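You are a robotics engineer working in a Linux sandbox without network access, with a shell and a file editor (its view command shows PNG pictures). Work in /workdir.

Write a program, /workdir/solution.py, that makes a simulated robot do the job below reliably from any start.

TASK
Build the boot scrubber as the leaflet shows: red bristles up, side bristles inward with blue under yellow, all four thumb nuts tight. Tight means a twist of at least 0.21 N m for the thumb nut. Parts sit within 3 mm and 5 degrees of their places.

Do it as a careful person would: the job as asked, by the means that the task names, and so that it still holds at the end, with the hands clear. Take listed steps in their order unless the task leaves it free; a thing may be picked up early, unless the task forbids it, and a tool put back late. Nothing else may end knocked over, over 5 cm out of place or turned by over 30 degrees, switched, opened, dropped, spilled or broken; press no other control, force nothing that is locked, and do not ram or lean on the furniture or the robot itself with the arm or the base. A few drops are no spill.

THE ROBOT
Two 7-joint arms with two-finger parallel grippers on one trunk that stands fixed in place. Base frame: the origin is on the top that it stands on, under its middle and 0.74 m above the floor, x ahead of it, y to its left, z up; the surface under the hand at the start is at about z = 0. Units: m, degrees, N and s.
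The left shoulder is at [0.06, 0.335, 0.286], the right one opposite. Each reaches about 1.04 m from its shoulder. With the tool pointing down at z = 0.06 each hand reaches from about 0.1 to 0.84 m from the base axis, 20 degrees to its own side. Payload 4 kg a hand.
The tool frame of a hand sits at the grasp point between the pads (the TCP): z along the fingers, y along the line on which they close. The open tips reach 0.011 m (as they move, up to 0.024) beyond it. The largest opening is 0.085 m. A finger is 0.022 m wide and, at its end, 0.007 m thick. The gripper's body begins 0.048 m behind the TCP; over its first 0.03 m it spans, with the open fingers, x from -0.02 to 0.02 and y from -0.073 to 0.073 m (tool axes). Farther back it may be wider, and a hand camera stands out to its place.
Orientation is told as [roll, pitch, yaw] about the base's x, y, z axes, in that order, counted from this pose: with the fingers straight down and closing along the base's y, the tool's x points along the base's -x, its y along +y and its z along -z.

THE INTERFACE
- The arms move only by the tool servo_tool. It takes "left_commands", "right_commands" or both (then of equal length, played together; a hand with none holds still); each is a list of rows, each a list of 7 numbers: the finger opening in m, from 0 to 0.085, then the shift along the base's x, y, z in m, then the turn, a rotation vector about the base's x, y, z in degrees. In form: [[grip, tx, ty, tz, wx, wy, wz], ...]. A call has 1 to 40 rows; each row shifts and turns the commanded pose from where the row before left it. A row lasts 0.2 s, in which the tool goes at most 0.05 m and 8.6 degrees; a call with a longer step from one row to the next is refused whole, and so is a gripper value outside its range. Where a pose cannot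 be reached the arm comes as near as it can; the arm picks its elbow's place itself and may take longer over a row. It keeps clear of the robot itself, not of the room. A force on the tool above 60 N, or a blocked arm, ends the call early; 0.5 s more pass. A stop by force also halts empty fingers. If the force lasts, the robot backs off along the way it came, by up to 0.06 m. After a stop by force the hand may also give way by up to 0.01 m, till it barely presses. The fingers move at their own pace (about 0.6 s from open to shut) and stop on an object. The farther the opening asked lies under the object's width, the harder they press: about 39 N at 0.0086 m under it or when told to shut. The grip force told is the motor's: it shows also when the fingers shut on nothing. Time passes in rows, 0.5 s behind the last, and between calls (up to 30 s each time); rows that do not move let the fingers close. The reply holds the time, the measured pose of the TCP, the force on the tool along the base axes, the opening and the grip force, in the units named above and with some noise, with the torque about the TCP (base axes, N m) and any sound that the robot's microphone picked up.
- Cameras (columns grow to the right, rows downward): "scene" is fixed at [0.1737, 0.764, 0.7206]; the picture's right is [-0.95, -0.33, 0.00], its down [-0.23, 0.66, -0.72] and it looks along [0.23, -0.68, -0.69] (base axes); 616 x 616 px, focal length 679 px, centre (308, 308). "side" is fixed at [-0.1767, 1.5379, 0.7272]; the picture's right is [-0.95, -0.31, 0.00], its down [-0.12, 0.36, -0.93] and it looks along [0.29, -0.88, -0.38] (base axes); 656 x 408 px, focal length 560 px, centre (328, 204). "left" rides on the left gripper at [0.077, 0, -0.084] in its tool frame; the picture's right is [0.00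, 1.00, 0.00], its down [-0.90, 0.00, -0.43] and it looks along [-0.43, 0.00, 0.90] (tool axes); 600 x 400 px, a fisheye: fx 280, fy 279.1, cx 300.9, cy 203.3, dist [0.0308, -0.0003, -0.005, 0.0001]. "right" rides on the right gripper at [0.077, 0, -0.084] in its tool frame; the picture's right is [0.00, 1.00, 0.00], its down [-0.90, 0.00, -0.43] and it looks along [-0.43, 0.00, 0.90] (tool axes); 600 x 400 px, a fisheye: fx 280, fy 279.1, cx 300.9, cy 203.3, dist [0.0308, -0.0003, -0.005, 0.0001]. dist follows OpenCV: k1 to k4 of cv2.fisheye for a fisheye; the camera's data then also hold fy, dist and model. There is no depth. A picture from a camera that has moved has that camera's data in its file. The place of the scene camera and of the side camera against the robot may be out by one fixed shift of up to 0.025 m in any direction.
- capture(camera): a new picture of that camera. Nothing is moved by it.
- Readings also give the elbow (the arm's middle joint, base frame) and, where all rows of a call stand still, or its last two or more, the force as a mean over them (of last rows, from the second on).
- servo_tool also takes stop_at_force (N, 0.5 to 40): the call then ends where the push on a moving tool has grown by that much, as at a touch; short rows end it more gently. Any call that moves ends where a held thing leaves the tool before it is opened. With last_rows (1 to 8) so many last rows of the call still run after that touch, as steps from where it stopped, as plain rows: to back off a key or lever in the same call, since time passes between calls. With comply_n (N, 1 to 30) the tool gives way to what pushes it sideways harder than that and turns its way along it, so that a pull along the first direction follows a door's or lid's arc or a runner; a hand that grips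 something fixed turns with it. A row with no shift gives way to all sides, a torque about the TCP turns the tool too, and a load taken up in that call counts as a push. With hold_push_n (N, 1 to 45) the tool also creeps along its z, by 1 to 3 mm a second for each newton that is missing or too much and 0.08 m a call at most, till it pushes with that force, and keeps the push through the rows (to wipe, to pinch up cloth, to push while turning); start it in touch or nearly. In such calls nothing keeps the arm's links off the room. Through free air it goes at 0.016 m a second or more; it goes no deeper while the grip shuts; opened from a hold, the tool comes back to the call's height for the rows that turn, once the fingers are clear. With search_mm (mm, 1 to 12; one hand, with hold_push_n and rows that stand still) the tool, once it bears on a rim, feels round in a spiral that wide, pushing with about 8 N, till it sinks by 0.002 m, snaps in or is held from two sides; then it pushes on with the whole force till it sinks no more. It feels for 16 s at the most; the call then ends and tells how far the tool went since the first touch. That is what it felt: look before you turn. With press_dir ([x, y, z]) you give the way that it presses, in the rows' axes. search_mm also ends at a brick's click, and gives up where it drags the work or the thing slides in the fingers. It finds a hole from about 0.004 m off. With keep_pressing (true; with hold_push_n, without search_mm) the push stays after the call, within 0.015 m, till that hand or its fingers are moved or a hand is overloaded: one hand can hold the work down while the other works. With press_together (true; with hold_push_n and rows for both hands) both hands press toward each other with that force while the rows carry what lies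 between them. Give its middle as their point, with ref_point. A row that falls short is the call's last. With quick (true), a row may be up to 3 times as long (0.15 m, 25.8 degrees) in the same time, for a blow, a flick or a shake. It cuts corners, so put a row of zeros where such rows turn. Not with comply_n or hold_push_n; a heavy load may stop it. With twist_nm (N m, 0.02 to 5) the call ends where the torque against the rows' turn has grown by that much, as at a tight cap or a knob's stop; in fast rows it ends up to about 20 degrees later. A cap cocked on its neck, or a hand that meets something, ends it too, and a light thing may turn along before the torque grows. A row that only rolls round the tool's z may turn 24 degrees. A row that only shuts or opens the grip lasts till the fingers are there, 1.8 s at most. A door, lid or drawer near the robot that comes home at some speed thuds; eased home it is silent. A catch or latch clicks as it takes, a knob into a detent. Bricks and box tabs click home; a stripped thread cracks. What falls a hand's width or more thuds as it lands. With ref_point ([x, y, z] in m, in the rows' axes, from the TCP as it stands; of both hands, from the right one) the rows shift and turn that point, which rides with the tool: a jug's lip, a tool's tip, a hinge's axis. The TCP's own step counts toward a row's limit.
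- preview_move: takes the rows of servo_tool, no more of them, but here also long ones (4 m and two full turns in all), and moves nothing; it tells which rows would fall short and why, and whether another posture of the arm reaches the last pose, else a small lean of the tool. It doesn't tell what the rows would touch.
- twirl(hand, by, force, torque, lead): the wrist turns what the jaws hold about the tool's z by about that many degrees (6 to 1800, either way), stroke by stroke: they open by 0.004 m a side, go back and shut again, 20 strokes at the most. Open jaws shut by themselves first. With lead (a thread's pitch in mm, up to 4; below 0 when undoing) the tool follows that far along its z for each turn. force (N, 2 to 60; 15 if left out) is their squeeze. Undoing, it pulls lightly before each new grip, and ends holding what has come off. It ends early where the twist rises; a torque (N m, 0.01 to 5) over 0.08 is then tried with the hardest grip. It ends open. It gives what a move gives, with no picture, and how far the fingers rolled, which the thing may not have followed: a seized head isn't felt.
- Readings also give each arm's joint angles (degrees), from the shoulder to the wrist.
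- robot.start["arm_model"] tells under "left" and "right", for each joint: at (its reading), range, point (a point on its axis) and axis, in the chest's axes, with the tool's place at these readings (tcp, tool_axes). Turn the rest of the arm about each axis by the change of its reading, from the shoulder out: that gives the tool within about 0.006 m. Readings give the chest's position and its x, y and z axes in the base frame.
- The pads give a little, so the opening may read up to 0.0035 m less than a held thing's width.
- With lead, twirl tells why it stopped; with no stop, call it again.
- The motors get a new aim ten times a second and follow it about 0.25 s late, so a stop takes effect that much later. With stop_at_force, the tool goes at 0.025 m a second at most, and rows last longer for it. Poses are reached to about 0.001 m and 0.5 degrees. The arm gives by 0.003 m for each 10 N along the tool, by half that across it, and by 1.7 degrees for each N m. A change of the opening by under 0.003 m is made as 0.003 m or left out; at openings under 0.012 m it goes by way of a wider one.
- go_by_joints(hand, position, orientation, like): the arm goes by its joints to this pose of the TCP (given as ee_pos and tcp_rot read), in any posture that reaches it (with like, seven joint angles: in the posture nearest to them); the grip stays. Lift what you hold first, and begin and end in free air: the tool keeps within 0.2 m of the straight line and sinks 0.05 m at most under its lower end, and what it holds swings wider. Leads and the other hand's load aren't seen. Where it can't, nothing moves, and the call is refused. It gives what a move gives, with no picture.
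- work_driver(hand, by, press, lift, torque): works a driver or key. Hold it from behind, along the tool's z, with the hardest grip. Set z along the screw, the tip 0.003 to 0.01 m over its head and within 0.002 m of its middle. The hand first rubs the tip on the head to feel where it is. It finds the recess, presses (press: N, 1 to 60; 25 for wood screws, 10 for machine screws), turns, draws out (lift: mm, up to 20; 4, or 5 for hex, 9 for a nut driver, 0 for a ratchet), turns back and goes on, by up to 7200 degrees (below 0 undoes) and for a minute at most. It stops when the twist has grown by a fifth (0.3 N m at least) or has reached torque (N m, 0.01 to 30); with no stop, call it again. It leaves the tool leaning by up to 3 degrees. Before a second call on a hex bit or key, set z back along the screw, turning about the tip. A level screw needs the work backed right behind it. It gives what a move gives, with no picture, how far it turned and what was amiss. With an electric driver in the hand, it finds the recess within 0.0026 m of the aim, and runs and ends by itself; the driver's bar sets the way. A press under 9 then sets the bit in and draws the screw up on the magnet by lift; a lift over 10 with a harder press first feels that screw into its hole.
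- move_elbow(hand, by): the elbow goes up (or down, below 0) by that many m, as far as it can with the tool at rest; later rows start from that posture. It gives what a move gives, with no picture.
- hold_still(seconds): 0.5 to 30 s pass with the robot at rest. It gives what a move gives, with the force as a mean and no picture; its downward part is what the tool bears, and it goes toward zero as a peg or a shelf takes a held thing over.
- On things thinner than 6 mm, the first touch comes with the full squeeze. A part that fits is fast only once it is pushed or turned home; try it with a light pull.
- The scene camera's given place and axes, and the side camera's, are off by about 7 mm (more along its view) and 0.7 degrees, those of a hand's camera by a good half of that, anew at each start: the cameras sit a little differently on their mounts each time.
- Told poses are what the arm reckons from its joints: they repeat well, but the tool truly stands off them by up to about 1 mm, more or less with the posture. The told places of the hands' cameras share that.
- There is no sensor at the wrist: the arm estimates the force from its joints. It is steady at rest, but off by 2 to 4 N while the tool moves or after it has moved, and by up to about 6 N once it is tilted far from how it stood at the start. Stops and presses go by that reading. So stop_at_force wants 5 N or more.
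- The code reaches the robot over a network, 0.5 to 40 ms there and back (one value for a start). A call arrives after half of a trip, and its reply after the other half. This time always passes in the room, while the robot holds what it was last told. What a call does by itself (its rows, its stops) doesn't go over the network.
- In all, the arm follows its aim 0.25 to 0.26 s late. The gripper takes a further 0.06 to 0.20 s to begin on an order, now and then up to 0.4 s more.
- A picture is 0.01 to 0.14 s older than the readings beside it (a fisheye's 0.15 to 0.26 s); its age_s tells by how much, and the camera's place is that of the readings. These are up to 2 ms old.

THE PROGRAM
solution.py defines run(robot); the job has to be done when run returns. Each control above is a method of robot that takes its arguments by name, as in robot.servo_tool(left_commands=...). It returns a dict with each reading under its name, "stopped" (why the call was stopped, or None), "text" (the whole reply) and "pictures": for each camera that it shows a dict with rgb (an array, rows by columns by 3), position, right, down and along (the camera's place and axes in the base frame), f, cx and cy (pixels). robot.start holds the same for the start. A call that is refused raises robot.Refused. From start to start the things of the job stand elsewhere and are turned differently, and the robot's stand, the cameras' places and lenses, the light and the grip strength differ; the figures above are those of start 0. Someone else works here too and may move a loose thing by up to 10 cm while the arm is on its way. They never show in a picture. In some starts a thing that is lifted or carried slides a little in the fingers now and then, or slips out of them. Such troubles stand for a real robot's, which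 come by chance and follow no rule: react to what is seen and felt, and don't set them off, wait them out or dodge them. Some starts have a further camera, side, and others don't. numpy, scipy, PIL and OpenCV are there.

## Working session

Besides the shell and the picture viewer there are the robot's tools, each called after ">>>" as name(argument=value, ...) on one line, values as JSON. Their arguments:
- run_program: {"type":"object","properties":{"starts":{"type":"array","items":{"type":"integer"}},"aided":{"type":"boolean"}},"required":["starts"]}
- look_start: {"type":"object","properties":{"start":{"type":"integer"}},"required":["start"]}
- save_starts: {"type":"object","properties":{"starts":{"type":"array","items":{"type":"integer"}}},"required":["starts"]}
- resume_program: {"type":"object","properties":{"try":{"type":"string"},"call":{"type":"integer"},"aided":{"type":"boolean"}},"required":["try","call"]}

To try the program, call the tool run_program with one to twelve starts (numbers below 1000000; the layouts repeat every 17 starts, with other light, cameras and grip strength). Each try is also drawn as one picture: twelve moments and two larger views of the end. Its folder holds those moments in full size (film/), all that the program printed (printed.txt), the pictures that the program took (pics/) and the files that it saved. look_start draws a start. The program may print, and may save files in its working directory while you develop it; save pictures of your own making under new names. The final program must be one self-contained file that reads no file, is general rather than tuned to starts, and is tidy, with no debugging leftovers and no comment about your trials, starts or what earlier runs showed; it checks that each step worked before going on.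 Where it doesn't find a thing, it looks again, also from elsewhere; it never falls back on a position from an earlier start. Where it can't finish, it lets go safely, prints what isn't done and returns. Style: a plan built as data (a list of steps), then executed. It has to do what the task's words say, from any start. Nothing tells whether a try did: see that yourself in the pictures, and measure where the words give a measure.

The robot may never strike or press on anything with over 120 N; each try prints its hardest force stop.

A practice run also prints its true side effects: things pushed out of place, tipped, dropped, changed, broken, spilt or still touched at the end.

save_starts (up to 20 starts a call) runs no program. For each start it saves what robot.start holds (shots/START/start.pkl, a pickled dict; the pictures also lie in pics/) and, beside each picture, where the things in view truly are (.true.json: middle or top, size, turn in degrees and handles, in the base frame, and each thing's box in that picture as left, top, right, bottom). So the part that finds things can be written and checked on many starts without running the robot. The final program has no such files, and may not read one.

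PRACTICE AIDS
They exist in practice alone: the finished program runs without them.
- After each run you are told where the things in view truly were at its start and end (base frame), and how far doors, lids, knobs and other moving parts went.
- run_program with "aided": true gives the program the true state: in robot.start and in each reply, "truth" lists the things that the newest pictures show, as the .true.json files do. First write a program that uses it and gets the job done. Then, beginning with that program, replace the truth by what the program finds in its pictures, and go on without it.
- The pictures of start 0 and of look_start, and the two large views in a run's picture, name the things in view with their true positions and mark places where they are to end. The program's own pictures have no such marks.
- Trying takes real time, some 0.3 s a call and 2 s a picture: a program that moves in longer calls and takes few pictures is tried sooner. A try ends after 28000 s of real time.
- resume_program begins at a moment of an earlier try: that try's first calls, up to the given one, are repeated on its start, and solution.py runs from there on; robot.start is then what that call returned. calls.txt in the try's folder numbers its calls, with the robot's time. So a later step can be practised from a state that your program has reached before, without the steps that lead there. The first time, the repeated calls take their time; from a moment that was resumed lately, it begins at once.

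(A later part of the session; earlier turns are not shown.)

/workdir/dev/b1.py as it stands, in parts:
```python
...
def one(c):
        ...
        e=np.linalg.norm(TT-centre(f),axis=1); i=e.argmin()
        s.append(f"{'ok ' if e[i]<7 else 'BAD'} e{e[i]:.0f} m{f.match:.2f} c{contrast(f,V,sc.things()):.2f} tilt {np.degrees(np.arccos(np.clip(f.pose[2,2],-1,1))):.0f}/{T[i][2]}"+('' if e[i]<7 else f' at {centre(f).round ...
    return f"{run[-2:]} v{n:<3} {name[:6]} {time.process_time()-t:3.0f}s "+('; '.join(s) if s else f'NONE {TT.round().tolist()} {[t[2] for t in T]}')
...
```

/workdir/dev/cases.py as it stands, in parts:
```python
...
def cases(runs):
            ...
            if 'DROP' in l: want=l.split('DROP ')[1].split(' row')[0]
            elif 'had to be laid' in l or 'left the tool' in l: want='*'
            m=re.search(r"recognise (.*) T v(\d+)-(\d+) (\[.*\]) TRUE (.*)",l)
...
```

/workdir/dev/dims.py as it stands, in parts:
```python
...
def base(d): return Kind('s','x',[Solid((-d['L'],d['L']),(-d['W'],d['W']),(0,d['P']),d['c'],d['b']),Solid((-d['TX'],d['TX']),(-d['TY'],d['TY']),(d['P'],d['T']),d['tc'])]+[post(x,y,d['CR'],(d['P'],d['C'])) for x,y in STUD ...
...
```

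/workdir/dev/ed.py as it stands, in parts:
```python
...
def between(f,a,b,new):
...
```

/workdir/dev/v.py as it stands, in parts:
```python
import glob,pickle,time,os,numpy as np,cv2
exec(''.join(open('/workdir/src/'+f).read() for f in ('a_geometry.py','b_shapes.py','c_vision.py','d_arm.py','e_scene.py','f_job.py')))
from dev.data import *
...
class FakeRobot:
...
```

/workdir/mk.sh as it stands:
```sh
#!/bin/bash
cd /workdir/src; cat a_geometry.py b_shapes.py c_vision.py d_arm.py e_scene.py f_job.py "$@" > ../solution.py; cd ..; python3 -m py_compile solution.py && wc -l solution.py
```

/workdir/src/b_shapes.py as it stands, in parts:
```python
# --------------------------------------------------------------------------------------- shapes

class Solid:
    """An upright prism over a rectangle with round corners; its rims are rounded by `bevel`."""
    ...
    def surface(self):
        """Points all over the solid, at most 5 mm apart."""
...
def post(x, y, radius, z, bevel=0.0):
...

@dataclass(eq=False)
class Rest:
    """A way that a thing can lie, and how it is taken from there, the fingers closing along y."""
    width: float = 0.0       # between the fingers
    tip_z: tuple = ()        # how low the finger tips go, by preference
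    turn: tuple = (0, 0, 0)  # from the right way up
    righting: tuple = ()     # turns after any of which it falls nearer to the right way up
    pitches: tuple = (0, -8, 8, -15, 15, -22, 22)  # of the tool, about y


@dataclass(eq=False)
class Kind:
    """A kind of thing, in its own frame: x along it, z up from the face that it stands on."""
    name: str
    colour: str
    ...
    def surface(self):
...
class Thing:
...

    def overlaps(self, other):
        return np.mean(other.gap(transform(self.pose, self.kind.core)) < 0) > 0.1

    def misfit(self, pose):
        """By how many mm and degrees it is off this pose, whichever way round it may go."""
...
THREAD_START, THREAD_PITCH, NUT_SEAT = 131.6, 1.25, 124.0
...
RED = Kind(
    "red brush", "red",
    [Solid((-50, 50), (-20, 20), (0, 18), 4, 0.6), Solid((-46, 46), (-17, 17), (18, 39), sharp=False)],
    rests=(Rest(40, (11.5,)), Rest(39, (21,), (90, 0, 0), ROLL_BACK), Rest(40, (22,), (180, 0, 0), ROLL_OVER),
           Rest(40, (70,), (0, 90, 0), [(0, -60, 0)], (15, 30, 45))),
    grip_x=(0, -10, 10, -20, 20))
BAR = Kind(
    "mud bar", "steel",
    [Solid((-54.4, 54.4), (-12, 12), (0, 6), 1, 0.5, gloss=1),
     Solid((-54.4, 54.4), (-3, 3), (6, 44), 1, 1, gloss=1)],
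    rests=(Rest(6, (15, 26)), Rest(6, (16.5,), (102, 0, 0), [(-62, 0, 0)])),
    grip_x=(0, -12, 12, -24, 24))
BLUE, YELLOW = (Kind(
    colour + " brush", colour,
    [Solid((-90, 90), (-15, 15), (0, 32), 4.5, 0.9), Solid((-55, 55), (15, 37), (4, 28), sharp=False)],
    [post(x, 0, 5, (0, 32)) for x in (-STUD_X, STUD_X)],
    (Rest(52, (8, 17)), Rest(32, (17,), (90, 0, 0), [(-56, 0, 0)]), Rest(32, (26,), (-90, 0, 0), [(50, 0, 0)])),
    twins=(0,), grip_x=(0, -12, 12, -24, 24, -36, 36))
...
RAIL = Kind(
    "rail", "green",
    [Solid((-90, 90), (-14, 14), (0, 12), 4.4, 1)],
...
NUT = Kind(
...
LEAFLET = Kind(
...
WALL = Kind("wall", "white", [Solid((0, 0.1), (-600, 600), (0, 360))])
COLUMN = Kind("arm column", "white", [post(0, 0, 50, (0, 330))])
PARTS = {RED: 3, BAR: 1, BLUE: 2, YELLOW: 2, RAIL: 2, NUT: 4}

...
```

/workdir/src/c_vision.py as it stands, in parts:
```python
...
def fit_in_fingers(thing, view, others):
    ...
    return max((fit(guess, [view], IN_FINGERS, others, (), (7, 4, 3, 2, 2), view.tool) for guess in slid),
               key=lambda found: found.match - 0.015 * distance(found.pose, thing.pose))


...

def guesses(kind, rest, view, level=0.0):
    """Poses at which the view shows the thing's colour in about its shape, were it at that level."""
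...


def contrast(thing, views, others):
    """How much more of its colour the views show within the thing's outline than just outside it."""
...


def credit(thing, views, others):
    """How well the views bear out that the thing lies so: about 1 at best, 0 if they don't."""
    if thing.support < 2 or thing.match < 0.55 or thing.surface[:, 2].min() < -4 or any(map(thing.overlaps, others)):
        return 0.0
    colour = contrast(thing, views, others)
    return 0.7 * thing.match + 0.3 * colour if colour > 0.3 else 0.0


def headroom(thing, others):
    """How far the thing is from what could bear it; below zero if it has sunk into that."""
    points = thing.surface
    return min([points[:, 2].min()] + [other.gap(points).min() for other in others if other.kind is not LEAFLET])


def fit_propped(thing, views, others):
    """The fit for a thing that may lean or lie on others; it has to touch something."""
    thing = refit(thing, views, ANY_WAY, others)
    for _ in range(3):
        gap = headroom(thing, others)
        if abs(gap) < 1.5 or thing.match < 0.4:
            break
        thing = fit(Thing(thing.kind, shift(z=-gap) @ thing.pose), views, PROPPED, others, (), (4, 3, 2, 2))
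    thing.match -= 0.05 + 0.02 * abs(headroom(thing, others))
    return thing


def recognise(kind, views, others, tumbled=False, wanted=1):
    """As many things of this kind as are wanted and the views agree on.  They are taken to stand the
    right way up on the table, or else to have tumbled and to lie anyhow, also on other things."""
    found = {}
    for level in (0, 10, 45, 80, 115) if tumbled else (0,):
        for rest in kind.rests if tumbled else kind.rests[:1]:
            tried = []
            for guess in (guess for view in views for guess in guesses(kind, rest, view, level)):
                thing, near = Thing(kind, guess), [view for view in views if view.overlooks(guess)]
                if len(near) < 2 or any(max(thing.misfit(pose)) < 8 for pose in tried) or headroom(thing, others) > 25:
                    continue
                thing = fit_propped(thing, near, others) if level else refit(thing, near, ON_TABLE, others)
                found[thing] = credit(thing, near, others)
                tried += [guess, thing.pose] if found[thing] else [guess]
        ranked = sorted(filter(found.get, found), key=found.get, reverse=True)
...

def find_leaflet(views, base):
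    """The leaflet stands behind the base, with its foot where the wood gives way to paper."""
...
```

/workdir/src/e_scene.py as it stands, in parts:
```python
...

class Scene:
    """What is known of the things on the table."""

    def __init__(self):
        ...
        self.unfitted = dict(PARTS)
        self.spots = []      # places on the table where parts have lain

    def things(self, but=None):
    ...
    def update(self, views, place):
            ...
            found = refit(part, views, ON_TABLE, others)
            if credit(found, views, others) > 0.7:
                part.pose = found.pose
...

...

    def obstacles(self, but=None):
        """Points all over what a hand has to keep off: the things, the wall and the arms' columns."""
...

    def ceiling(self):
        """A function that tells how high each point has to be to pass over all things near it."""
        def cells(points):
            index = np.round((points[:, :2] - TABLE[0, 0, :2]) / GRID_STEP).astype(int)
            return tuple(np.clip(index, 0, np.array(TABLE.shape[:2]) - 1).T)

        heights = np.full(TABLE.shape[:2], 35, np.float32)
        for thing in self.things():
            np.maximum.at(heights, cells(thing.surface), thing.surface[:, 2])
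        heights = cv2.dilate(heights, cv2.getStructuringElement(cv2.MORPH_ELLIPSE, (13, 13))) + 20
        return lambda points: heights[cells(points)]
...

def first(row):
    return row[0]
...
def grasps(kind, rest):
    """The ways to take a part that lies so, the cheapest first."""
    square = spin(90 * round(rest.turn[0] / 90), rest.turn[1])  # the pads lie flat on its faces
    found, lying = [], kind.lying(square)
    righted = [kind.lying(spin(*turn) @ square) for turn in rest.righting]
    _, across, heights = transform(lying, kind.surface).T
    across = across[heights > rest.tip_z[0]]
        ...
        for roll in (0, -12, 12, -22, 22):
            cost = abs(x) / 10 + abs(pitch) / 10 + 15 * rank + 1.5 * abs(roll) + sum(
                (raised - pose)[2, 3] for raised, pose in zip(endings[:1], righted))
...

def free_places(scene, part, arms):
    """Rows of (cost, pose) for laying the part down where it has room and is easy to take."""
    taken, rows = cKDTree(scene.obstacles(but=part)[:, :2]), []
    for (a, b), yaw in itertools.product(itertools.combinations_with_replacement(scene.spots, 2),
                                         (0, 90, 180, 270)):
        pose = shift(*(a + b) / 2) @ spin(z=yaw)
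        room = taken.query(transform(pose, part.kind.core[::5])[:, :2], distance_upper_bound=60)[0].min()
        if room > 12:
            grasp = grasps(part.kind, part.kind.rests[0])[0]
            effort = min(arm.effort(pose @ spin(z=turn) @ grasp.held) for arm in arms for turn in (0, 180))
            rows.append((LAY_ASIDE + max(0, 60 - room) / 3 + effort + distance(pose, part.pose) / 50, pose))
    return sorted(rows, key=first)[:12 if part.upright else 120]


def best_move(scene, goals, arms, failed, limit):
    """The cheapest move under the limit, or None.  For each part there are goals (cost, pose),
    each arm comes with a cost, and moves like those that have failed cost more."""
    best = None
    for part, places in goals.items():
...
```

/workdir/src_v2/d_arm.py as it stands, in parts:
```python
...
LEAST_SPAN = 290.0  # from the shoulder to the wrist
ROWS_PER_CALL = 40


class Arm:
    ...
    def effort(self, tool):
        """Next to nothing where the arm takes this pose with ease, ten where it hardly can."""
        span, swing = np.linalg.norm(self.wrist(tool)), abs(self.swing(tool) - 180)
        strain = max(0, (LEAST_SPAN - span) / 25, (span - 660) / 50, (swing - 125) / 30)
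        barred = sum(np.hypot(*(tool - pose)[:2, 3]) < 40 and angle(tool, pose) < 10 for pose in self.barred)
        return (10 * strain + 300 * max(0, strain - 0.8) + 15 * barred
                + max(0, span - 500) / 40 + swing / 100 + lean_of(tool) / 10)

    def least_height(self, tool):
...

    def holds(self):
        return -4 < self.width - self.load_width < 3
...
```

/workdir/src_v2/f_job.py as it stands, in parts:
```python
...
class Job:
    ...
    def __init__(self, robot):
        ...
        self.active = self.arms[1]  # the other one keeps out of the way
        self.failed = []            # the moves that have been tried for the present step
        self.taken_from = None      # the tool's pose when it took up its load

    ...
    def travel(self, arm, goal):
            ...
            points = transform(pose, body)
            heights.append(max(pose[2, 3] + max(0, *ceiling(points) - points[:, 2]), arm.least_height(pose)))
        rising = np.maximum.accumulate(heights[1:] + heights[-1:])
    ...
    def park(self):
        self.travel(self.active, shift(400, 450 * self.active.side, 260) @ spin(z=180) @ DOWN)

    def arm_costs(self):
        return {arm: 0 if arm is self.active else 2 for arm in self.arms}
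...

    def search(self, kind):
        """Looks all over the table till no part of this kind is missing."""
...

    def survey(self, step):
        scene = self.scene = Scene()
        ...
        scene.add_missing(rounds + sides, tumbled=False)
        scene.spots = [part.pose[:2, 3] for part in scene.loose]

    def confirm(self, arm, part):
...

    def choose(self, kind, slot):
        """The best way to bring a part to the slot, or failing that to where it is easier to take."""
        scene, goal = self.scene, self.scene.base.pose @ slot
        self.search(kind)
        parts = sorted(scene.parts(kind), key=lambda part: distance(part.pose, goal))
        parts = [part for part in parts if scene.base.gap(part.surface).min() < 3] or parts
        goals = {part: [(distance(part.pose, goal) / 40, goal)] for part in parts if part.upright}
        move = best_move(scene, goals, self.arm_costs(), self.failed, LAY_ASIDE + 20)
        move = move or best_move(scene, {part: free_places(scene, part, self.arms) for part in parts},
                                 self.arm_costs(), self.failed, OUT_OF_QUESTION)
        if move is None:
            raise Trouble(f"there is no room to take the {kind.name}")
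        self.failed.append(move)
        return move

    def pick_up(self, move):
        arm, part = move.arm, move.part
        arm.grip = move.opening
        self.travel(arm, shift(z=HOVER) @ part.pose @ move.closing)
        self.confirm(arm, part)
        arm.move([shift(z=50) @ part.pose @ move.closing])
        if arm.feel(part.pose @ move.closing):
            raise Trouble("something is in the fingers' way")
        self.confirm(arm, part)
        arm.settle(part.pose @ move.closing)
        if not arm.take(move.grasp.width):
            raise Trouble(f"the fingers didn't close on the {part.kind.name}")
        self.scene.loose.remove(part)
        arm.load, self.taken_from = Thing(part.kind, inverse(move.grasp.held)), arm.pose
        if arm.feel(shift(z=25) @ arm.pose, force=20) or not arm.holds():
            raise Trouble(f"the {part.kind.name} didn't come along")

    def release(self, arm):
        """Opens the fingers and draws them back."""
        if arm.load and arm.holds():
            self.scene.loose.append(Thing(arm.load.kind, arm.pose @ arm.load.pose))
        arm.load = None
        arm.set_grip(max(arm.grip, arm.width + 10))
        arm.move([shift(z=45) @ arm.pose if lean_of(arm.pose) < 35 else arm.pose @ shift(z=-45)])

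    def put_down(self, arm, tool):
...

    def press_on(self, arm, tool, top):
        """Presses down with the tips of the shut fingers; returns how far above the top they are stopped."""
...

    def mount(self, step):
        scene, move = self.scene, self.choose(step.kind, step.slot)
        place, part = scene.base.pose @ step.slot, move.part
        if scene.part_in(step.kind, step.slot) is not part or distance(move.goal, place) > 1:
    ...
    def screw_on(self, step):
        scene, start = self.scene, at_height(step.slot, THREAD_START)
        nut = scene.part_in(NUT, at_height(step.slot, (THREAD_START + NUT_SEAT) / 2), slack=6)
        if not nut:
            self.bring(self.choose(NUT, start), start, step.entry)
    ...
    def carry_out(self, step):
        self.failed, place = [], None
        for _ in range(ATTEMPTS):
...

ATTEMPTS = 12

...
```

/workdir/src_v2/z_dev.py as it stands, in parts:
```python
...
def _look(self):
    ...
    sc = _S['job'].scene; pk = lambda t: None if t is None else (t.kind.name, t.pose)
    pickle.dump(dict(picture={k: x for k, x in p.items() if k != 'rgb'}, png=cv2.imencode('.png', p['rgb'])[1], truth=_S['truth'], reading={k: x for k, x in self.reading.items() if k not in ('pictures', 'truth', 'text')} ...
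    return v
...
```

View /workdir/dev/a.png

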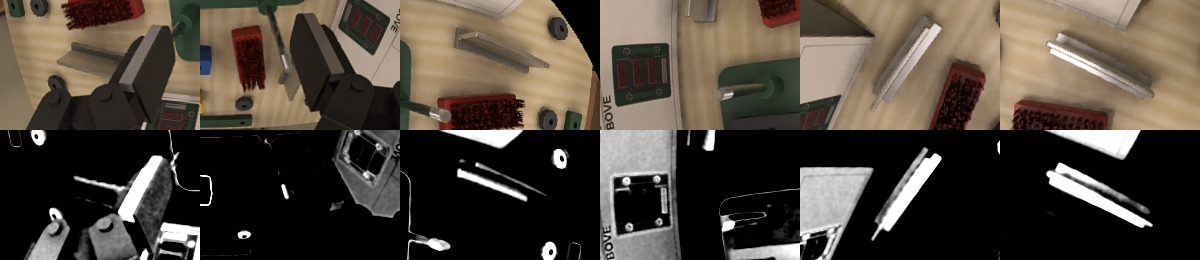

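```bash
cd /workdir && python3 - <<'E'
from dev.ed import *
sub('b_shapes.py','''    def overlaps(self, other):
        return np.mean(other.gap(transform(self.pose, self.kind.core)) < 0) > 0.1
''','''    def sunk(self, others):
        """The share of it that lies within other things."""
        core = transform(self.pose, self.kind.core)
        return sum(np.mean(other.gap(core) < 0) for other in others)

    def headroom(self, others):
        """How far it is from what could bear it; below zero if it has sunk into that."""
        points = self.surface
        return min([points[:, 2].min()] + [other.gap(points).min() for other in others if other.kind is not LEAFLET])
''')
between('c_vision.py','def guesses(','def contrast(','''def guesses(kind, rest, view, others=(), level=0.0):
    """Things lying about at that level where the view shows their colour in about their shape."""
    lying = shift(z=level) @ kind.lying(spin(*rest.turn))
    places = TABLE + min(level + 28, transform(lying, kind.core)[:, 2].max()) * UP
    top = sample(view.colours[kind.colour], view.project(places))
    top[top > 0] *= view.sees(places[top > 0], [other for other in others if other.kind is LEAFLET])
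    turns = np.arange(0, 360 // len(Thing(kind, lying).rest()[1]), 10)
    for yaws in np.array_split(turns, max(1, len(turns) // 18)):
        scores = np.array([cv2.filter2D(top, -1, stencil(kind, rest, yaw), borderType=cv2.BORDER_CONSTANT)
                           for yaw in yaws])
        best = scores.max(0)
        peaks = np.argwhere((best > 0.25) & (best >= cv2.dilate(best, np.ones((9, 9)))))
        things = (Thing(kind, shift(*TABLE[row, column]) @ spin(z=yaws[scores[:, row, column].argmax()]) @ lying)
                  for row, column in sorted(peaks, key=lambda peak: -best[tuple(peak)])[:40])
        yield from itertools.islice((t for t in things if t.sunk(others) < 0.4 and t.headroom(others) < 25), 8)


''')
between('c_vision.py','def credit(','def find_leaflet(','''def credit(thing, views, others):
    """How well the views bear out that the thing lies so: about 1 at best, 0 if they don't."""
    if thing.support < 2 or thing.match < 0.55 or thing.surface[:, 2].min() < -4 or thing.sunk(others) > 0.1:
        return 0.0
    colour = contrast(thing, views, others)
    return 0.7 * thing.match + 0.3 * colour if colour > 0.3 else 0.0


def fit_propped(thing, views, others):
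    """The fit for a thing that may lean or lie on others; it has to touch something."""
    thing = refit(thing, views, ANY_WAY, others)
    for _ in range(3):
        gap = thing.headroom(others)
        if abs(gap) < 1.5 or thing.match < 0.4:
            break
        thing = fit(Thing(thing.kind, shift(z=-gap) @ thing.pose), views, PROPPED, others, (), (4, 3, 2, 2))
    thing.match -= 0.05 + 0.02 * abs(thing.headroom(others))
    return thing


def recognise(kind, views, others, tumbled=False, wanted=1):
    """As many things of this kind as are wanted and the views agree on.  They are taken to stand the
    right way up on the table, or else to have tumbled and to lie anyhow, also on other things."""
    found = {}
    for level in (0, 10, 45, 80, 115) if tumbled else (0,):
        for rest in kind.rests if tumbled else kind.rests[:1]:
            tried = []
            for guess in (guess for view in views for guess in guesses(kind, rest, view, others, level)):
                near = [view for view in views if view.overlooks(guess.pose)]
                if len(near) >= 2 and all(max(guess.misfit(pose)) > 8 for pose in tried):
                    thing = fit_propped(guess, near, others) if level else refit(guess, near, ON_TABLE, others)
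                    found[thing] = credit(thing, near, others)
                    tried += [guess.pose, thing.pose] if found[thing] else [guess.pose]
        ranked = sorted(filter(found.get, found), key=found.get, reverse=True)
        best = [thing for n, thing in enumerate(ranked) if all(thing.sunk([t]) < 0.1 for t in ranked[:n])][:wanted]
        if sum(found[thing] > 0.85 for thing in best) == wanted:
            break
    return best


def find_base(kind, view):
    """The base's likeliest pose in one view of a camera that needn't be calibrated, or None."""
    found = [fit(guess, [view], (50, 50, 7, 0.5, 0.5, 30), (), (), (16, 12, 8, 6, 4, 3, 2, 2))
             for guess in guesses(kind, kind.rests[0], view)]
    return max((thing for thing in found if thing.support), key=by_match, default=None)


''')
sub('e_scene.py','credit(found, views, others) > 0.7','credit(found, views, others) > 0.65')
E
sed -i 's/c{contrast(f,V,sc.things()):.2f}/c{credit(f,V,sc.things()):.2f}/' dev/b1.py
sed -i "s/elif 'had to be laid' in l or 'left the tool' in l: want='\*'/elif 'left the tool' in l: want='*'/" dev/cases.py
export OMP_NUM_THREADS=1; time python3 -W ignore -m dev.b2 013_start26 013_start24; time python3 -W ignore -m dev.b1 014 mud red thumb
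```

```text
013_start24 19s found 14/14 bad [] red0.86 mud0.71 blu0.95 yel0.97 rai0.95 thu0.88
013_start26 15s found 14/14 bad [] red0.86 mud0.77 blu0.97 yel0.99 rai0.94 thu0.91
34 v38  mud ba  40s ok  e2 m0.72 c0.72 tilt 2/0
36 v52  mud ba  33s BAD e223 m0.58 c0.55 tilt 63/0 at [248.  22.  61.]
42 v81  mud ba  34s ok  e4 m0.65 c0.68 tilt 84/92
47 v47  mud ba  28s NONE [[278.0, -55.0, 63.0]] [90]
49 v32  mud ba  23s NONE [[200.0, 1.0, 18.0]] [137]
50 v37  mud ba  26s NONE [[224.0, 45.0, 33.0]] [0]
34 v17  red br   6s ok  e1 m0.92 c0.91 tilt 0/0
36 v32  red br   4s ok  e2 m0.95 c0.97 tilt 180/180
38 v17  red br   8s ok  e2 m0.98 c0.98 tilt 180/180
38 v27  red br  33s ok  e1 m0.79 c0.79 tilt 1/0
39 v21  red br   4s ok  e1 m0.85 c0.88 tilt 0/0
39 v33  red br  42s ok  e2 m0.65 c0.76 tilt 102/100
42 v26  red br   4s ok  e6 m0.89 c0.90 tilt 0/6
42 v41  red br   5s ok  e0 m0.91 c0.90 tilt 0/0
44 v22  red br  16s ok  e2 m0.84 c0.88 tilt 88/81
47 v17  red br   7s ok  e1 m0.85 c0.88 tilt 0/0
47 v32  red br  37s ok  e3 m0.71 c0.79 tilt 84/90
48 v17  red br  41s BAD e142 m0.57 c0.57 tilt 2/113 at [390. 233.  60.]
48 v58  red br  15s ok  e2 m0.87 c0.88 tilt 3/0
50 v27  red br   3s ok  e1 m0.90 c0.92 tilt 0/0
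36 v164 thumb   80s NONE [[396.0, -68.0, 23.0]] [58]
36 v178 thumb   12s ok  e2 m0.87 c0.89 tilt 180/180
39 v97  thumb    6s ok  e0 m0.89 c0.92 tilt 0/0
39 v117 thumb   44s NONE [[275.0, 149.0, 16.0]] [0]
42 v154 thumb    9s ok  e1 m0.92 c0.93 tilt 0/0
42 v164 thumb    6s ok  e1 m0.89 c0.91 tilt 0/0
42 v174 thumb   13s ok  e1 m0.93 c0.94 tilt 0/0
42 v184 thumb   15s ok  e1 m0.90 c0.92 tilt 0/0
49 v125 thumb   63s BAD e349 m0.70 c0.60 tilt 43/32 at [550. 158.  34.]
49 v160 thumb   13s ok  e1 m0.91 c0.92 tilt 180/180
real	0m20.142s
user	0m35.311s
sys	0m0.327s

real	6m2.236s
user	11m12.737s
sys	0m0.422s
```

```bash
cd /workdir && python3 - <<'E'
from dev.ed import *
sub('c_vision.py','''    places = TABLE + min(level + 28, transform(lying, kind.core)[:, 2].max()) * UP
''','''    height = transform(lying, kind.core)[:, 2].max() - level
    places = TABLE + (level + np.clip(28, 0.75 * height, height)) * UP
''')
between('c_vision.py','def credit(','def fit_propped(','''def credit(thing, views, others):
    """How well the views bear out that the thing lies so: about 1 at best, 0 if they don't."""
    if thing.support < 2 or thing.match < 0.55 or thing.surface[:, 2].min() < -4 or thing.sunk(others) > 0.1:
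        return 0.0
    colour = contrast(thing, views, others)
    score = 0.7 * thing.match + 0.3 * colour
    return score if colour > 0.25 and score > 0.62 else 0.0


''')
sub('e_scene.py','if credit(found, views, others) > 0.65:','if found.match > 0.65 and credit(found, views, others):')
sub('c_vision.py','0.015 * distance(found.pose, thing.pose)','0.02 * distance(found.pose, thing.pose)')
# arm
sub('d_arm.py','''ROWS_PER_CALL = 40
''','''ROWS_PER_CALL = 40
USUAL_POSTURE = [-19, 10, 0, 105, 0, 65, 19]
''')
sub('d_arm.py','''        span, swing = np.linalg.norm(self.wrist(tool)), abs(self.swing(tool) - 180)
        strain = max(0, (LEAST_SPAN - span) / 25, (span - 660) / 50, (swing - 125) / 30)
''','''        span, swing = np.linalg.norm(self.wrist(tool)), abs(self.swing(tool) - 180)
        x, y, _ = self.wrist(tool) + self.shoulder
        trunk, other_arm = np.hypot(max(x, 0), y), np.hypot(max(x - 60, 0), max(335 + self.side * y, 0))
        strain = max(0, (LEAST_SPAN - span) / 25, (span - 660) / 50, (swing - 125) / 30,
                     (125 - trunk) / 35, (180 - other_arm) / 35)
''')
sub('d_arm.py','''    def holds(self):''','''    def untwist(self):
        """Goes back to the usual posture if the upper arm has got turned round; it needs free air."""
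        if abs(self.read("joint angles")[2]) > 60:
            with contextlib.suppress(self.robot.Refused):
                self.reading = self.robot.go_by_joints(
                    hand=self.name, position=self.read("ee_pos").tolist(),
                    orientation=self.read("tcp_rot").tolist(), like=USUAL_POSTURE)

    def holds(self):''')
# shapes
sub('b_shapes.py','''COLUMN = Kind("arm column", "white", [post(0, 0, 50, (0, 330))])
''','''COLUMNS = Thing(Kind("arm columns", "white", [post(60, y, 50, (0, 330)) for y in (-335, 335)]), shift())
''')
# scene
sub('e_scene.py','''class Scene:
    """What''','''def cells(points):
    """Where the points fall in a map of the table."""
    index = np.round((points[:, :2] - TABLE[0, 0, :2]) / GRID_STEP).astype(np.int32)
    return tuple(np.clip(index, 0, np.array(TABLE.shape[:2], np.int32) - 1).T)


class Scene:
    """What''')
sub('e_scene.py','''        self.spots = []      # places on the table where parts have lain
''','''        self.table = np.zeros(TABLE.shape[:2], np.uint8)  # 1 where there is sure to be table
''')
between('e_scene.py','    def obstacles(','''

# ------''','''    def note_table(self):
        """Between things that stand on the table there is table."""
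        points = np.vstack([thing.surface for thing in self.things() + [COLUMNS]])
        rows, columns = cells(points[points[:, 2] < 5])
        cv2.fillConvexPoly(self.table, cv2.convexHull(np.c_[columns, rows]), 1)

    def obstacles(self, but=None):
        """Points all over what a hand has to keep off: the things, the wall and the arms' columns."""
        wall = Thing(WALL, shift(self.leaflet.surface[:, 0].max() + 10))
        return np.vstack([thing.surface for thing in self.things(but) + [COLUMNS, wall]])

    def room(self, but):
        """A map of how far each place is from all things but one; 0 where there may be no table."""
        free = np.ones_like(self.table)
        free[cells(self.obstacles(but))] = 0
        return self.table * np.minimum(50, GRID_STEP * cv2.distanceTransform(free, cv2.DIST_L2, 3))

    def ceiling(self):
        """A map of how high a point has to be to pass over all things near it."""
        heights = np.full(TABLE.shape[:2], 35, np.float32)
        for thing in self.things():
            np.maximum.at(heights, cells(thing.surface), thing.surface[:, 2])
        return cv2.dilate(heights, cv2.getStructuringElement(cv2.MORPH_ELLIPSE, (13, 13))) + 20
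''')
sub('e_scene.py','''def first(row):''','''@dataclass
class Pull:
    """A way to drag a part into the open with the tips of the shut fingers."""
    arm: Arm
    part: Thing
    tool: np.ndarray  # as it touches the part
    way: np.ndarray   # the shift


def first(row):''')
sub('e_scene.py','''    square = spin(90 * round(rest.turn[0] / 90), rest.turn[1])  # the pads lie flat on its faces
    found, lying = [], kind.lying(square)
    righted = [kind.lying(spin(*turn) @ square) for turn in rest.righting]
''','''    found, lying = [], kind.lying(rest.square)
    righted = [kind.lying(spin(*turn) @ rest.square) for turn in rest.righting]
''')
sub('b_shapes.py','''    pitches: tuple = (0, -8, 8, -15, 15, -22, 22)  # of the tool, about y
''','''    pitches: tuple = (0, -8, 8, -15, 15, -22, 22)  # of the tool, about y

    @property
    def square(self):
        """Its turn once the pads lie flat on its faces."""
        return spin(90 * round(self.turn[0] / 90), self.turn[1])
''')
sub('e_scene.py','15 * rank + 1.5 * abs(roll) + sum(','15 * rank + 1.5 * abs(roll) * (1 + rank) + sum(')
between('e_scene.py','def free_places(','def best_move(','''def free_places(scene, part, arms):
    """Rows of (cost, pose) for laying the part down where it has room and is easy to take."""
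    kind, rest = part.kind, part.rest()[0]
    room, obstacles = scene.room(but=part), cKDTree(scene.obstacles(but=part))
    held, rows = kind.lying(rest.square) @ grasps(kind, rest)[0].held, []
    for spot, yaw in itertools.product(TABLE[::9, ::9][room[::9, ::9] > 25], range(0, 360, 45)):
        pose = shift(*spot) @ spin(z=yaw)
        margin = room[cells(transform(pose, kind.core))].min()
        if margin > 14:
            effort, tool = min(((arm.effort(tool), tool) for tool in (pose @ held, pose @ held @ spin(z=180))
                                for arm in arms), key=first)
            rows.append((LAY_ASIDE + (50 - margin) / 3 + effort + distance(pose, part.pose) / 50, pose, tool))
    rows = [(cost + crowding(tool, rest.width + 16, rest.width, obstacles), pose)
            for cost, pose, tool in sorted(rows, key=first)[:40 if part.upright else 250]]
    return sorted(rows, key=first)[:24 if part.upright else 120]


''')
open('/workdir/src/e_scene.py','a').write('''def best_pull(scene, part, arms, failed):
    """The pull that gives the part most room and sweeps nothing else along, or None."""
    room, others, points = scene.room(but=part), scene.things(but=part), part.surface
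    obstacles, options = cKDTree(scene.obstacles(but=part)), []
    x, y, _ = transform(part.pose, part.kind.solids[0].middle)
    top = points[np.hypot(*(points[:, :2] - (x, y)).T) < 10, 2].max()
    for heading in range(0, 360, 20):
        ways = [spin(z=heading) @ shift(length) @ spin(z=-heading) for length in range(0, 111, 10)]
        moved = [transform(way, points) for way in ways]
        clash = np.array([sum(np.sum(other.gap(at) < -1) for other in others) for at in moved])
        gains = np.array([room[cells(at)].mean() + min(25, room[cells(at)].min()) for at in moved])
        gains = np.where(np.maximum.accumulate(clash) > clash[0] + 3, -np.inf, gains - np.arange(len(ways)))
        way = ways[2 + gains[2:].argmax()]
        repeats = sum(unit(pull.way[:3, 3]) @ unit(way[:3, 3]) > 0.9 for pull in failed)
        for lean, yaw in itertools.product((0, 20, 35), (0, 90, 180, 270)):
            tool = shift(x, y) @ spin(z=heading) @ spin(y=lean) @ spin(z=yaw) @ DOWN @ shift(z=-tip_reach(0))
            tool = shift(z=top - lowest(tool, 0)) @ tool
            cost = 60 - gains[2:].max() + 15 * repeats
            if cost < OUT_OF_QUESTION:
                cost += crowding(tool, 0, 0, obstacles) + crowding(way @ tool, 0, 0, obstacles)
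                options += [(cost + arms[arm] + arm.effort(tool) + arm.effort(way @ tool), Pull(arm, part, tool, way))
                            for arm in arms]
    return min(options + [(OUT_OF_QUESTION, None)], key=first)[1]


''')
# job
sub('f_job.py','''        self.failed = []            # the moves that have been tried for the present step
''','''        self.moves = []             # those that have been tried for the present step
        self.pulls = []             # likewise
        self.searches = 0           # how often the present step has searched in vain
''')
sub('f_job.py','*ceiling(points) - points[:, 2])','*ceiling[cells(points)] - points[:, 2])')
sub('f_job.py','''260) @ spin(z=180) @ DOWN)
''','''260) @ spin(z=180) @ DOWN)
        self.active.untwist()
''')
between('f_job.py','    def search(self, kind):','    def survey(','''    def search(self, kind, slot):
        """Looks all over the table, and then once more from other places, while a part is missing."""
        scene = self.scene
        if scene.missing(kind) and self.searches < 2:
            for x, y in ((0, 230), (130, 230), (130, -230), (0, -230), (0, 0), (-110, 100), (-110, -100)):
                if scene.missing(kind):
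                    self.look_around(shift(x - 50 * self.searches, y * (1 + self.searches / 2)) @ scene.base.pose)
            self.searches += scene.missing(kind) > 0
            if not scene.parts(kind):  # it may have dropped into its place, which a touch will tell
                scene.loose.append(Thing(kind, scene.base.pose @ slot))
        if not scene.parts(kind):
            raise Impasse(f"no {kind.name} is to be found")

''')
sub('f_job.py','''        scene.spots = [part.pose[:2, 3] for part in scene.loose]
''','''        scene.note_table()
''')
between('f_job.py','    def choose(','    def release(','''    def choose(self, kind, slot):
        """The best way to bring a part to the slot, or failing that to where it is easier to take."""
        scene, arms, goal = self.scene, self.arm_costs(), self.scene.base.pose @ slot
        parts = sorted(scene.parts(kind), key=lambda part: distance(part.pose, goal))
        parts = [part for part in parts if scene.base.gap(part.surface).min() < 3] or parts
        goals = {part: [(distance(part.pose, goal) / 40, goal)] for part in parts if part.upright}
        move = best_move(scene, goals, arms, self.moves, LAY_ASIDE + 20)
        move = move or best_move(scene, {part: free_places(scene, part, arms) for part in parts},
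                                 arms, self.moves, OUT_OF_QUESTION)
        if move is None or sum(distance(tried.part.pose, move.part.pose) < 10 for tried in self.moves) >= 3:
            self.pull_free([move.part] if move else parts)
        if move is None:
            raise Impasse(f"there is no room to take the {kind.name}")
        self.moves.append(move)
        return move

    def pull_free(self, parts):
        """Drags the first of the parts that it can into the open."""
        for pull in filter(None, (best_pull(self.scene, part, self.arm_costs(), self.pulls) for part in parts)):
            self.pulls.append(pull)
            self.moves.clear()
            self.press_on(pull.arm, pull.tool, lowest(pull.tool, 0), pull.way)
            pull.part.pose = pull.way @ pull.part.pose
            raise Trouble(f"the {pull.part.kind.name} had to be pulled into the open")

    def pick_up(self, move):
        arm, part = move.arm, move.part
        arm.grip = move.opening
        self.travel(arm, shift(z=HOVER) @ part.pose @ move.closing)
        self.scene.loose.remove(part)
        self.confirm(arm, part)
        arm.move([part.pose @ move.closing @ shift(z=-50)])
        if arm.feel(part.pose @ move.closing):
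            raise Trouble("something is in the fingers' way")
        self.confirm(arm, part)
        arm.settle(part.pose @ move.closing)
        if not arm.take(move.grasp.width):
            raise Trouble(f"the fingers didn't close on the {part.kind.name}")
        arm.load, self.taken_from = Thing(part.kind, inverse(move.grasp.held)), arm.pose
        if arm.feel(shift(z=25) @ arm.pose, force=20) or not arm.holds():
            raise Trouble(f"the {part.kind.name} didn't come along")

''')
between('f_job.py','    def press_on(','    def mount(','''    def press_on(self, arm, tool, top, way=None):
        """Presses down with the tips of the shut fingers, and drags them along the way if there is one.
        Returns how far above the top they were stopped."""
        tool = shift(z=top - lowest(tool, 0)) @ tool
        arm.set_grip(0)
        if arm is self.active and distance(arm.pose, tool) < 60:
            arm.move([shift(z=15) @ tool])
        else:
            self.travel(arm, shift(z=15) @ tool)
        arm.feel(shift(z=-5) @ tool)
        above = arm.pose[2, 3] - tool[2, 3]
        if way is not None:
            arm.play(arm.rows([way @ arm.pose], step=5), hold_push_n=10, press_dir=[0, 0, -1])
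        arm.move([shift(z=25) @ arm.pose])
        arm.grip = 50
        return above

''')
sub('f_job.py','''        scene, move = self.scene, self.choose(step.kind, step.slot)
''','''        self.search(step.kind, step.slot)
        scene, move = self.scene, self.choose(step.kind, step.slot)
''')
sub('f_job.py','''        nut = scene.part_in(NUT, at_height(step.slot, (THREAD_START + NUT_SEAT) / 2), slack=6)
''','''        self.search(NUT, start)
        nut = scene.part_in(NUT, at_height(step.slot, (THREAD_START + NUT_SEAT) / 2), slack=6)
''')
sub('f_job.py','self.failed, place = [], None','self.moves, self.pulls, self.searches, place = [], [], 0, None')
sub('f_job.py','ATTEMPTS = 12','ATTEMPTS = 16')
sub('z_dev.py','spots=sc.spots','table=np.packbits(sc.table)')
E
tail -50 src/e_scene.py | head -24; ./mk.sh z_dev.py
```

```text
            for cost, pose, tool in sorted(rows, key=first)[:40 if part.upright else 250]]
    return sorted(rows, key=first)[:24 if part.upright else 120]


def best_move(scene, goals, arms, failed, limit):
    """The cheapest move under the limit, or None.  For each part there are goals (cost, pose),
    each arm comes with a cost, and moves like those that have failed cost more."""
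    best = None
    for part, places in goals.items():
        (rest, twins), obstacles = part.rest(), cKDTree(scene.obstacles(but=part))
        least = min((cost for cost, _ in places), default=np.inf)
        for grasp, arm in itertools.product(grasps(part.kind, rest), arms):
            cost = grasp.cost + arms[arm] + 6 * sum(
                move.arm is arm and np.allclose(move.grasp.held, grasp.held, atol=0.1) for move in failed)
            take = cost + least < limit and cheapest(
                arm, [((24 - more) / 6, part.pose @ twin @ grasp.closing, rest.width + more, twin @ grasp.closing)
                      for twin in twins for more in (24, 16, 10)], rest.width, obstacles, limit - cost - least)
            put = take and cheapest(
                arm, [(price, goal @ ending @ grasp.held, rest.width + 10, goal @ ending) for ending in grasp.endings
                      for price, goal in places], rest.width, obstacles, limit - cost - take[0])
            if put:
                limit, best = cost + take[0] + put[0], Move(arm, part, grasp, take[2], take[1], put[2])
    return best

1580 solution.py
```

```bash
cd /workdir && python3 - <<'E'
from dev.ed import *
sub('f_job.py','''            for x, y in ((0, 230), (130, 230), (130, -230), (0, -230), (0, 0), (-110, 100), (-110, -100)):
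                if scene.missing(kind):
                    self.look_around(shift(x - 50 * self.searches, y * (1 + self.searches / 2)) @ scene.base.pose)
''','''            for x, y in ((280, 0), (280, 230), (460, 280), (460, -280), (280, -230), (200, -110), (200, 110)):
                if scene.missing(kind):
                    self.look_around(shift(x + 50 * self.searches, y * 1.4 ** self.searches + scene.base.pose[1, 3]))
''')
s=open('/workdir/src/e_scene.py').read().replace("    return best\n\n\ndef best_pull","@@").replace("    return best\n\ndef best_pull","@@").replace("    return best\ndef best_pull","@@").replace("@@","    return best\n\n\ndef best_pull")
open('/workdir/src/e_scene.py','w').write(s)
E
cat > dev/s5.py <<'E'
from dev.cases import *
def scene_at(run,n):
    v=lv(run,n); sc=v.scene; first=lv(run,15).scene; first.note_table(); sc.table=first.table
    return v,sc,{Arm(FakeRobot(v.d['reading']),h):0 for h in ('left','right')}
def plan(tag,sc,p,arms,slot=None):
    t=time.time(); m=None
    if slot is not None and p.upright: m=best_move(sc,{p:[(0,sc.base.pose@slot)]},arms,[],90)
    m=m or best_move(sc,{p:free_places(sc,p,arms)},arms,[],OUT_OF_QUESTION); t1=time.time()
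    q=best_pull(sc,p,arms,[])
    print(tag,p.kind.name,p.rest()[0].turn,p.pose[:3,3].round(),'%.1fs %.1fs'%(t1-t,time.time()-t1),'\n    move',m and (m.arm.name,m.goal[:3,3].round(),'lean %.0f/%.0f'%(lean_of(p.pose@m.closing),lean_of(m.goal@m.grasp.held)),'eff %.1f %.1f'%(m.arm.effort(p.pose@m.closing),m.arm.effort(m.goal@m.grasp.held))),'\n    pull',q and (q.arm.name,q.way[:2,3].round(),'lean %.0f'%lean_of(q.tool),'room %.1f'%hand_clearance(q.tool,0,sc.obstacles(p),20)))
def nearest(sc,k,xy): return min(sc.parts(k),key=lambda p:np.linalg.norm(p.pose[:2,3]-xy))
if __name__=='__main__':
    R='014_start'
    for run,n,k,xy in [('34',70,YELLOW,(292,190)),('48',132,YELLOW,(305,-87)),('38',40,RED,(402,-192)),('42',44,RED,(60,40)),('49',168,NUT,(346,245)),('36',181,NUT,(158,200)),('38',113,BLUE,(309,0)),('50',93,YELLOW,(305,-129))]:
        v,sc,arms=scene_at(R+run,n); plan(run,sc,nearest(sc,k,xy),arms,shift(0,93,80)@spin(z=180) if k is YELLOW else None)
    v,sc,arms=scene_at(R+'39',119); p=Thing(NUT,shift(275,149,8.2)); sc.loose.append(p); plan('39',sc,p,arms,shift(72,93,131.6))
    for run in ('34','37'[:0]+'44','47'):
        v,sc,arms=scene_at(R+run,15)
        for k in (RED,BAR,BLUE,RAIL,NUT):
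            for r in k.rests[1:]:
                p=sc.parts(k)[0]; old=p.pose; p.pose=shift(*old[:2,3])@spin(z=yaw_of(old))@k.lying(spin(*r.turn))
                t=time.time(); m=best_move(sc,{p:free_places(sc,p,arms)},arms,[],OUT_OF_QUESTION)
                print(run,k.name,r.turn,old[:2,3].round(),'%.1fs'%(time.time()-t), m and (m.arm.name,m.goal[:3,3].round(),'lean %.0f/%.0f'%(lean_of(p.pose@m.closing),lean_of(m.goal@m.grasp.held)),'eff %.1f'%m.arm.effort(m.goal@m.grasp.held)))
                p.pose=old
E
export OMP_NUM_THREADS=1; time python3 -W ignore -m dev.s5
```

```text
34 yellow brush (0, 0, 0) [292. 190.   6.] 43.3s 1.8s 
    move None 
    pull ('left', array([35., 61.]), 'lean 20', 'room 15.1')
48 yellow brush (0, 0, 0) [305. -87.   0.] 49.2s 1.8s 
    move None 
    pull ('right', array([-10., -59.]), 'lean 0', 'room 9.8')
38 red brush (180, 0, 0) [ 402. -192.   39.] 9.4s 1.3s 
    move None 
    pull ('right', array([-46.,  39.]), 'lean 0', 'room 10.3')
42 red brush (0, 0, 0) [60. 40.  0.] 0.3s 1.5s 
    move ('right', array([  40., -148.,    0.]), 'lean 22/22', 'eff 3.2 2.5') 
    pull ('right', array([-31.,  26.]), 'lean 20', 'room 20.0')
49 thumb nut (0, 90, 0) [346. 245.  16.] 1.2s 2.1s 
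    move ('right', array([361., 317.,   6.]), 'lean 22/48', 'eff 5.8 5.2') 
    pull ('left', array([19., -7.]), 'lean 0', 'room 20.0')
36 thumb nut (0, 180, 0) [158. 200.  16.] 2.2s 1.5s 
    move ('right', array([248., 312.,  17.]), 'lean 40/50', 'eff 5.0 5.4') 
    pull ('right', array([-28., -10.]), 'lean 20', 'room 10.6')
38 blue brush (-90, 0, 0) [309.   0.  42.] 2.4s 1.4s 
    move ('right', array([  59., -112.,   21.]), 'lean 33/50', 'eff 4.8 5.5') 
    pull None
50 yellow brush (0, 0, 0) [ 305. -129.   -0.] 29.9s 2.2s 
    move None 
    pull ('right', array([  5., -30.]), 'lean 0', 'room 12.1')
39 thumb nut (0, 0, 0) [275. 149.   8.] 95.1s 2.7s 
    move None 
    pull None
34 red brush (90, 0, 0) [411. 247.] 1.1s ('left', array([ 29., 140.,  13.]), 'lean 0/50', 'eff 5.5')
34 red brush (180, 0, 0) [411. 247.] 1.4s ('left', array([ 26., 140.,  38.]), 'lean 0/50', 'eff 5.5')
34 red brush (0, 90, 0) [411. 247.] 1.1s ('left', array([ 36., 140.,  25.]), 'lean 15/45', 'eff 4.9')
34 mud bar (102, 0, 0) [ 488. -156.] 2.4s ('right', array([ 106., -148.,   18.]), 'lean 12/62', 'eff 6.7')
34 blue brush (90, 0, 0) [199. 225.] 0.8s ('right', array([ 41., 139.,  13.]), 'lean 0/56', 'eff 5.7')
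34 blue brush (-90, 0, 0) [199. 225.] 0.9s ('right', array([ 59., 140.,  21.]), 'lean 0/50', 'eff 6.1')
34 rail (90, 0, 0) [212. 386.] 0.6s ('left', array([ 44., 140.,  12.]), 'lean 22/53', 'eff 5.7')
34 thumb nut (0, 45, 0) [ 412. -279.] 1.4s ('right', array([ 400., -292.,    3.]), 'lean 15/30', 'eff 4.1')
34 thumb nut (0, 90, 0) [ 412. -279.] 1.4s ('right', array([ 400., -296.,    6.]), 'lean 22/48', 'eff 6.0')
34 thumb nut (0, 180, 0) [ 412. -279.] 2.2s ('right', array([32.,  4., 15.]), 'lean 50/40', 'eff 4.7')
44 red brush (90, 0, 0) [396. 248.] 0.9s ('left', array([ 65., 140.,  13.]), 'lean 0/50', 'eff 5.5')
44 red brush (180, 0, 0) [396. 248.] 1.2s ('left', array([ 62., 140.,  38.]), 'lean 0/50', 'eff 5.5')
44 red brush (0, 90, 0) [396. 248.] 1.0s ('left', array([ 72., 140.,  25.]), 'lean 15/45', 'eff 4.9')
44 mud bar (102, 0, 0) [ 494. -167.] 2.3s ('right', array([ 106., -148.,   18.]), 'lean 12/62', 'eff 6.7')
44 blue brush (90, 0, 0) [ 281. -144.] 0.8s ('right', array([ 111., -148.,   13.]), 'lean 0/56', 'eff 6.1')
44 blue brush (-90, 0, 0) [ 281. -144.] 1.0s ('right', array([  88., -136.,   21.]), 'lean 0/50', 'eff 5.7')
44 rail (90, 0, 0) [ 393. -325.] 0.6s ('right', array([  72., -148.,   11.]), 'lean 0/50', 'eff 5.5')
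44 thumb nut (0, 45, 0) [ 399. -273.] 1.1s ('right', array([112.,  32.,   1.]), 'lean 22/23', 'eff 3.0')
44 thumb nut (0, 90, 0) [ 399. -273.] 1.0s ('right', array([79., 65.,  6.]), 'lean 22/48', 'eff 5.6')
44 thumb nut (0, 180, 0) [ 399. -273.] 1.7s ('right', array([ 220., -339.,   18.]), 'lean 40/50', 'eff 5.3')
47 red brush (90, 0, 0) [441. 267.] 1.0s ('left', array([ 29., 140.,  13.]), 'lean 0/50', 'eff 5.5')
47 red brush (180, 0, 0) [441. 267.] 1.3s ('left', array([ 26., 140.,  38.]), 'lean 0/50', 'eff 5.5')
47 red brush (0, 90, 0) [441. 267.] 0.8s ('left', array([436., 252.,  25.]), 'lean 15/45', 'eff 5.2')
47 mud bar (102, 0, 0) [ 456. -141.] 1.0s ('right', array([  70., -148.,   18.]), 'lean 12/62', 'eff 6.8')
47 blue brush (90, 0, 0) [183. 236.] 0.8s ('right', array([ 75., 104.,  13.]), 'lean 0/56', 'eff 6.7')
47 blue brush (-90, 0, 0) [183. 236.] 0.6s ('right', array([ 23., 140.,  21.]), 'lean 0/50', 'eff 6.3')
47 rail (90, 0, 0) [218. 403.] 0.3s ('left', array([ 37., 137.,  12.]), 'lean 22/53', 'eff 6.1')
47 thumb nut (0, 45, 0) [349. 401.] 1.0s ('left', array([364., 392.,   0.]), 'lean 30/15', 'eff 2.5')
47 thumb nut (0, 90, 0) [349. 401.] 1.0s ('left', array([364., 388.,   5.]), 'lean 35/35', 'eff 4.6')
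47 thumb nut (0, 180, 0) [349. 401.] 1.5s ('left', array([364., 381.,  15.]), 'lean 50/40', 'eff 5.2')
real	4m44.250s
user	4m43.863s
sys	0m0.132s
```

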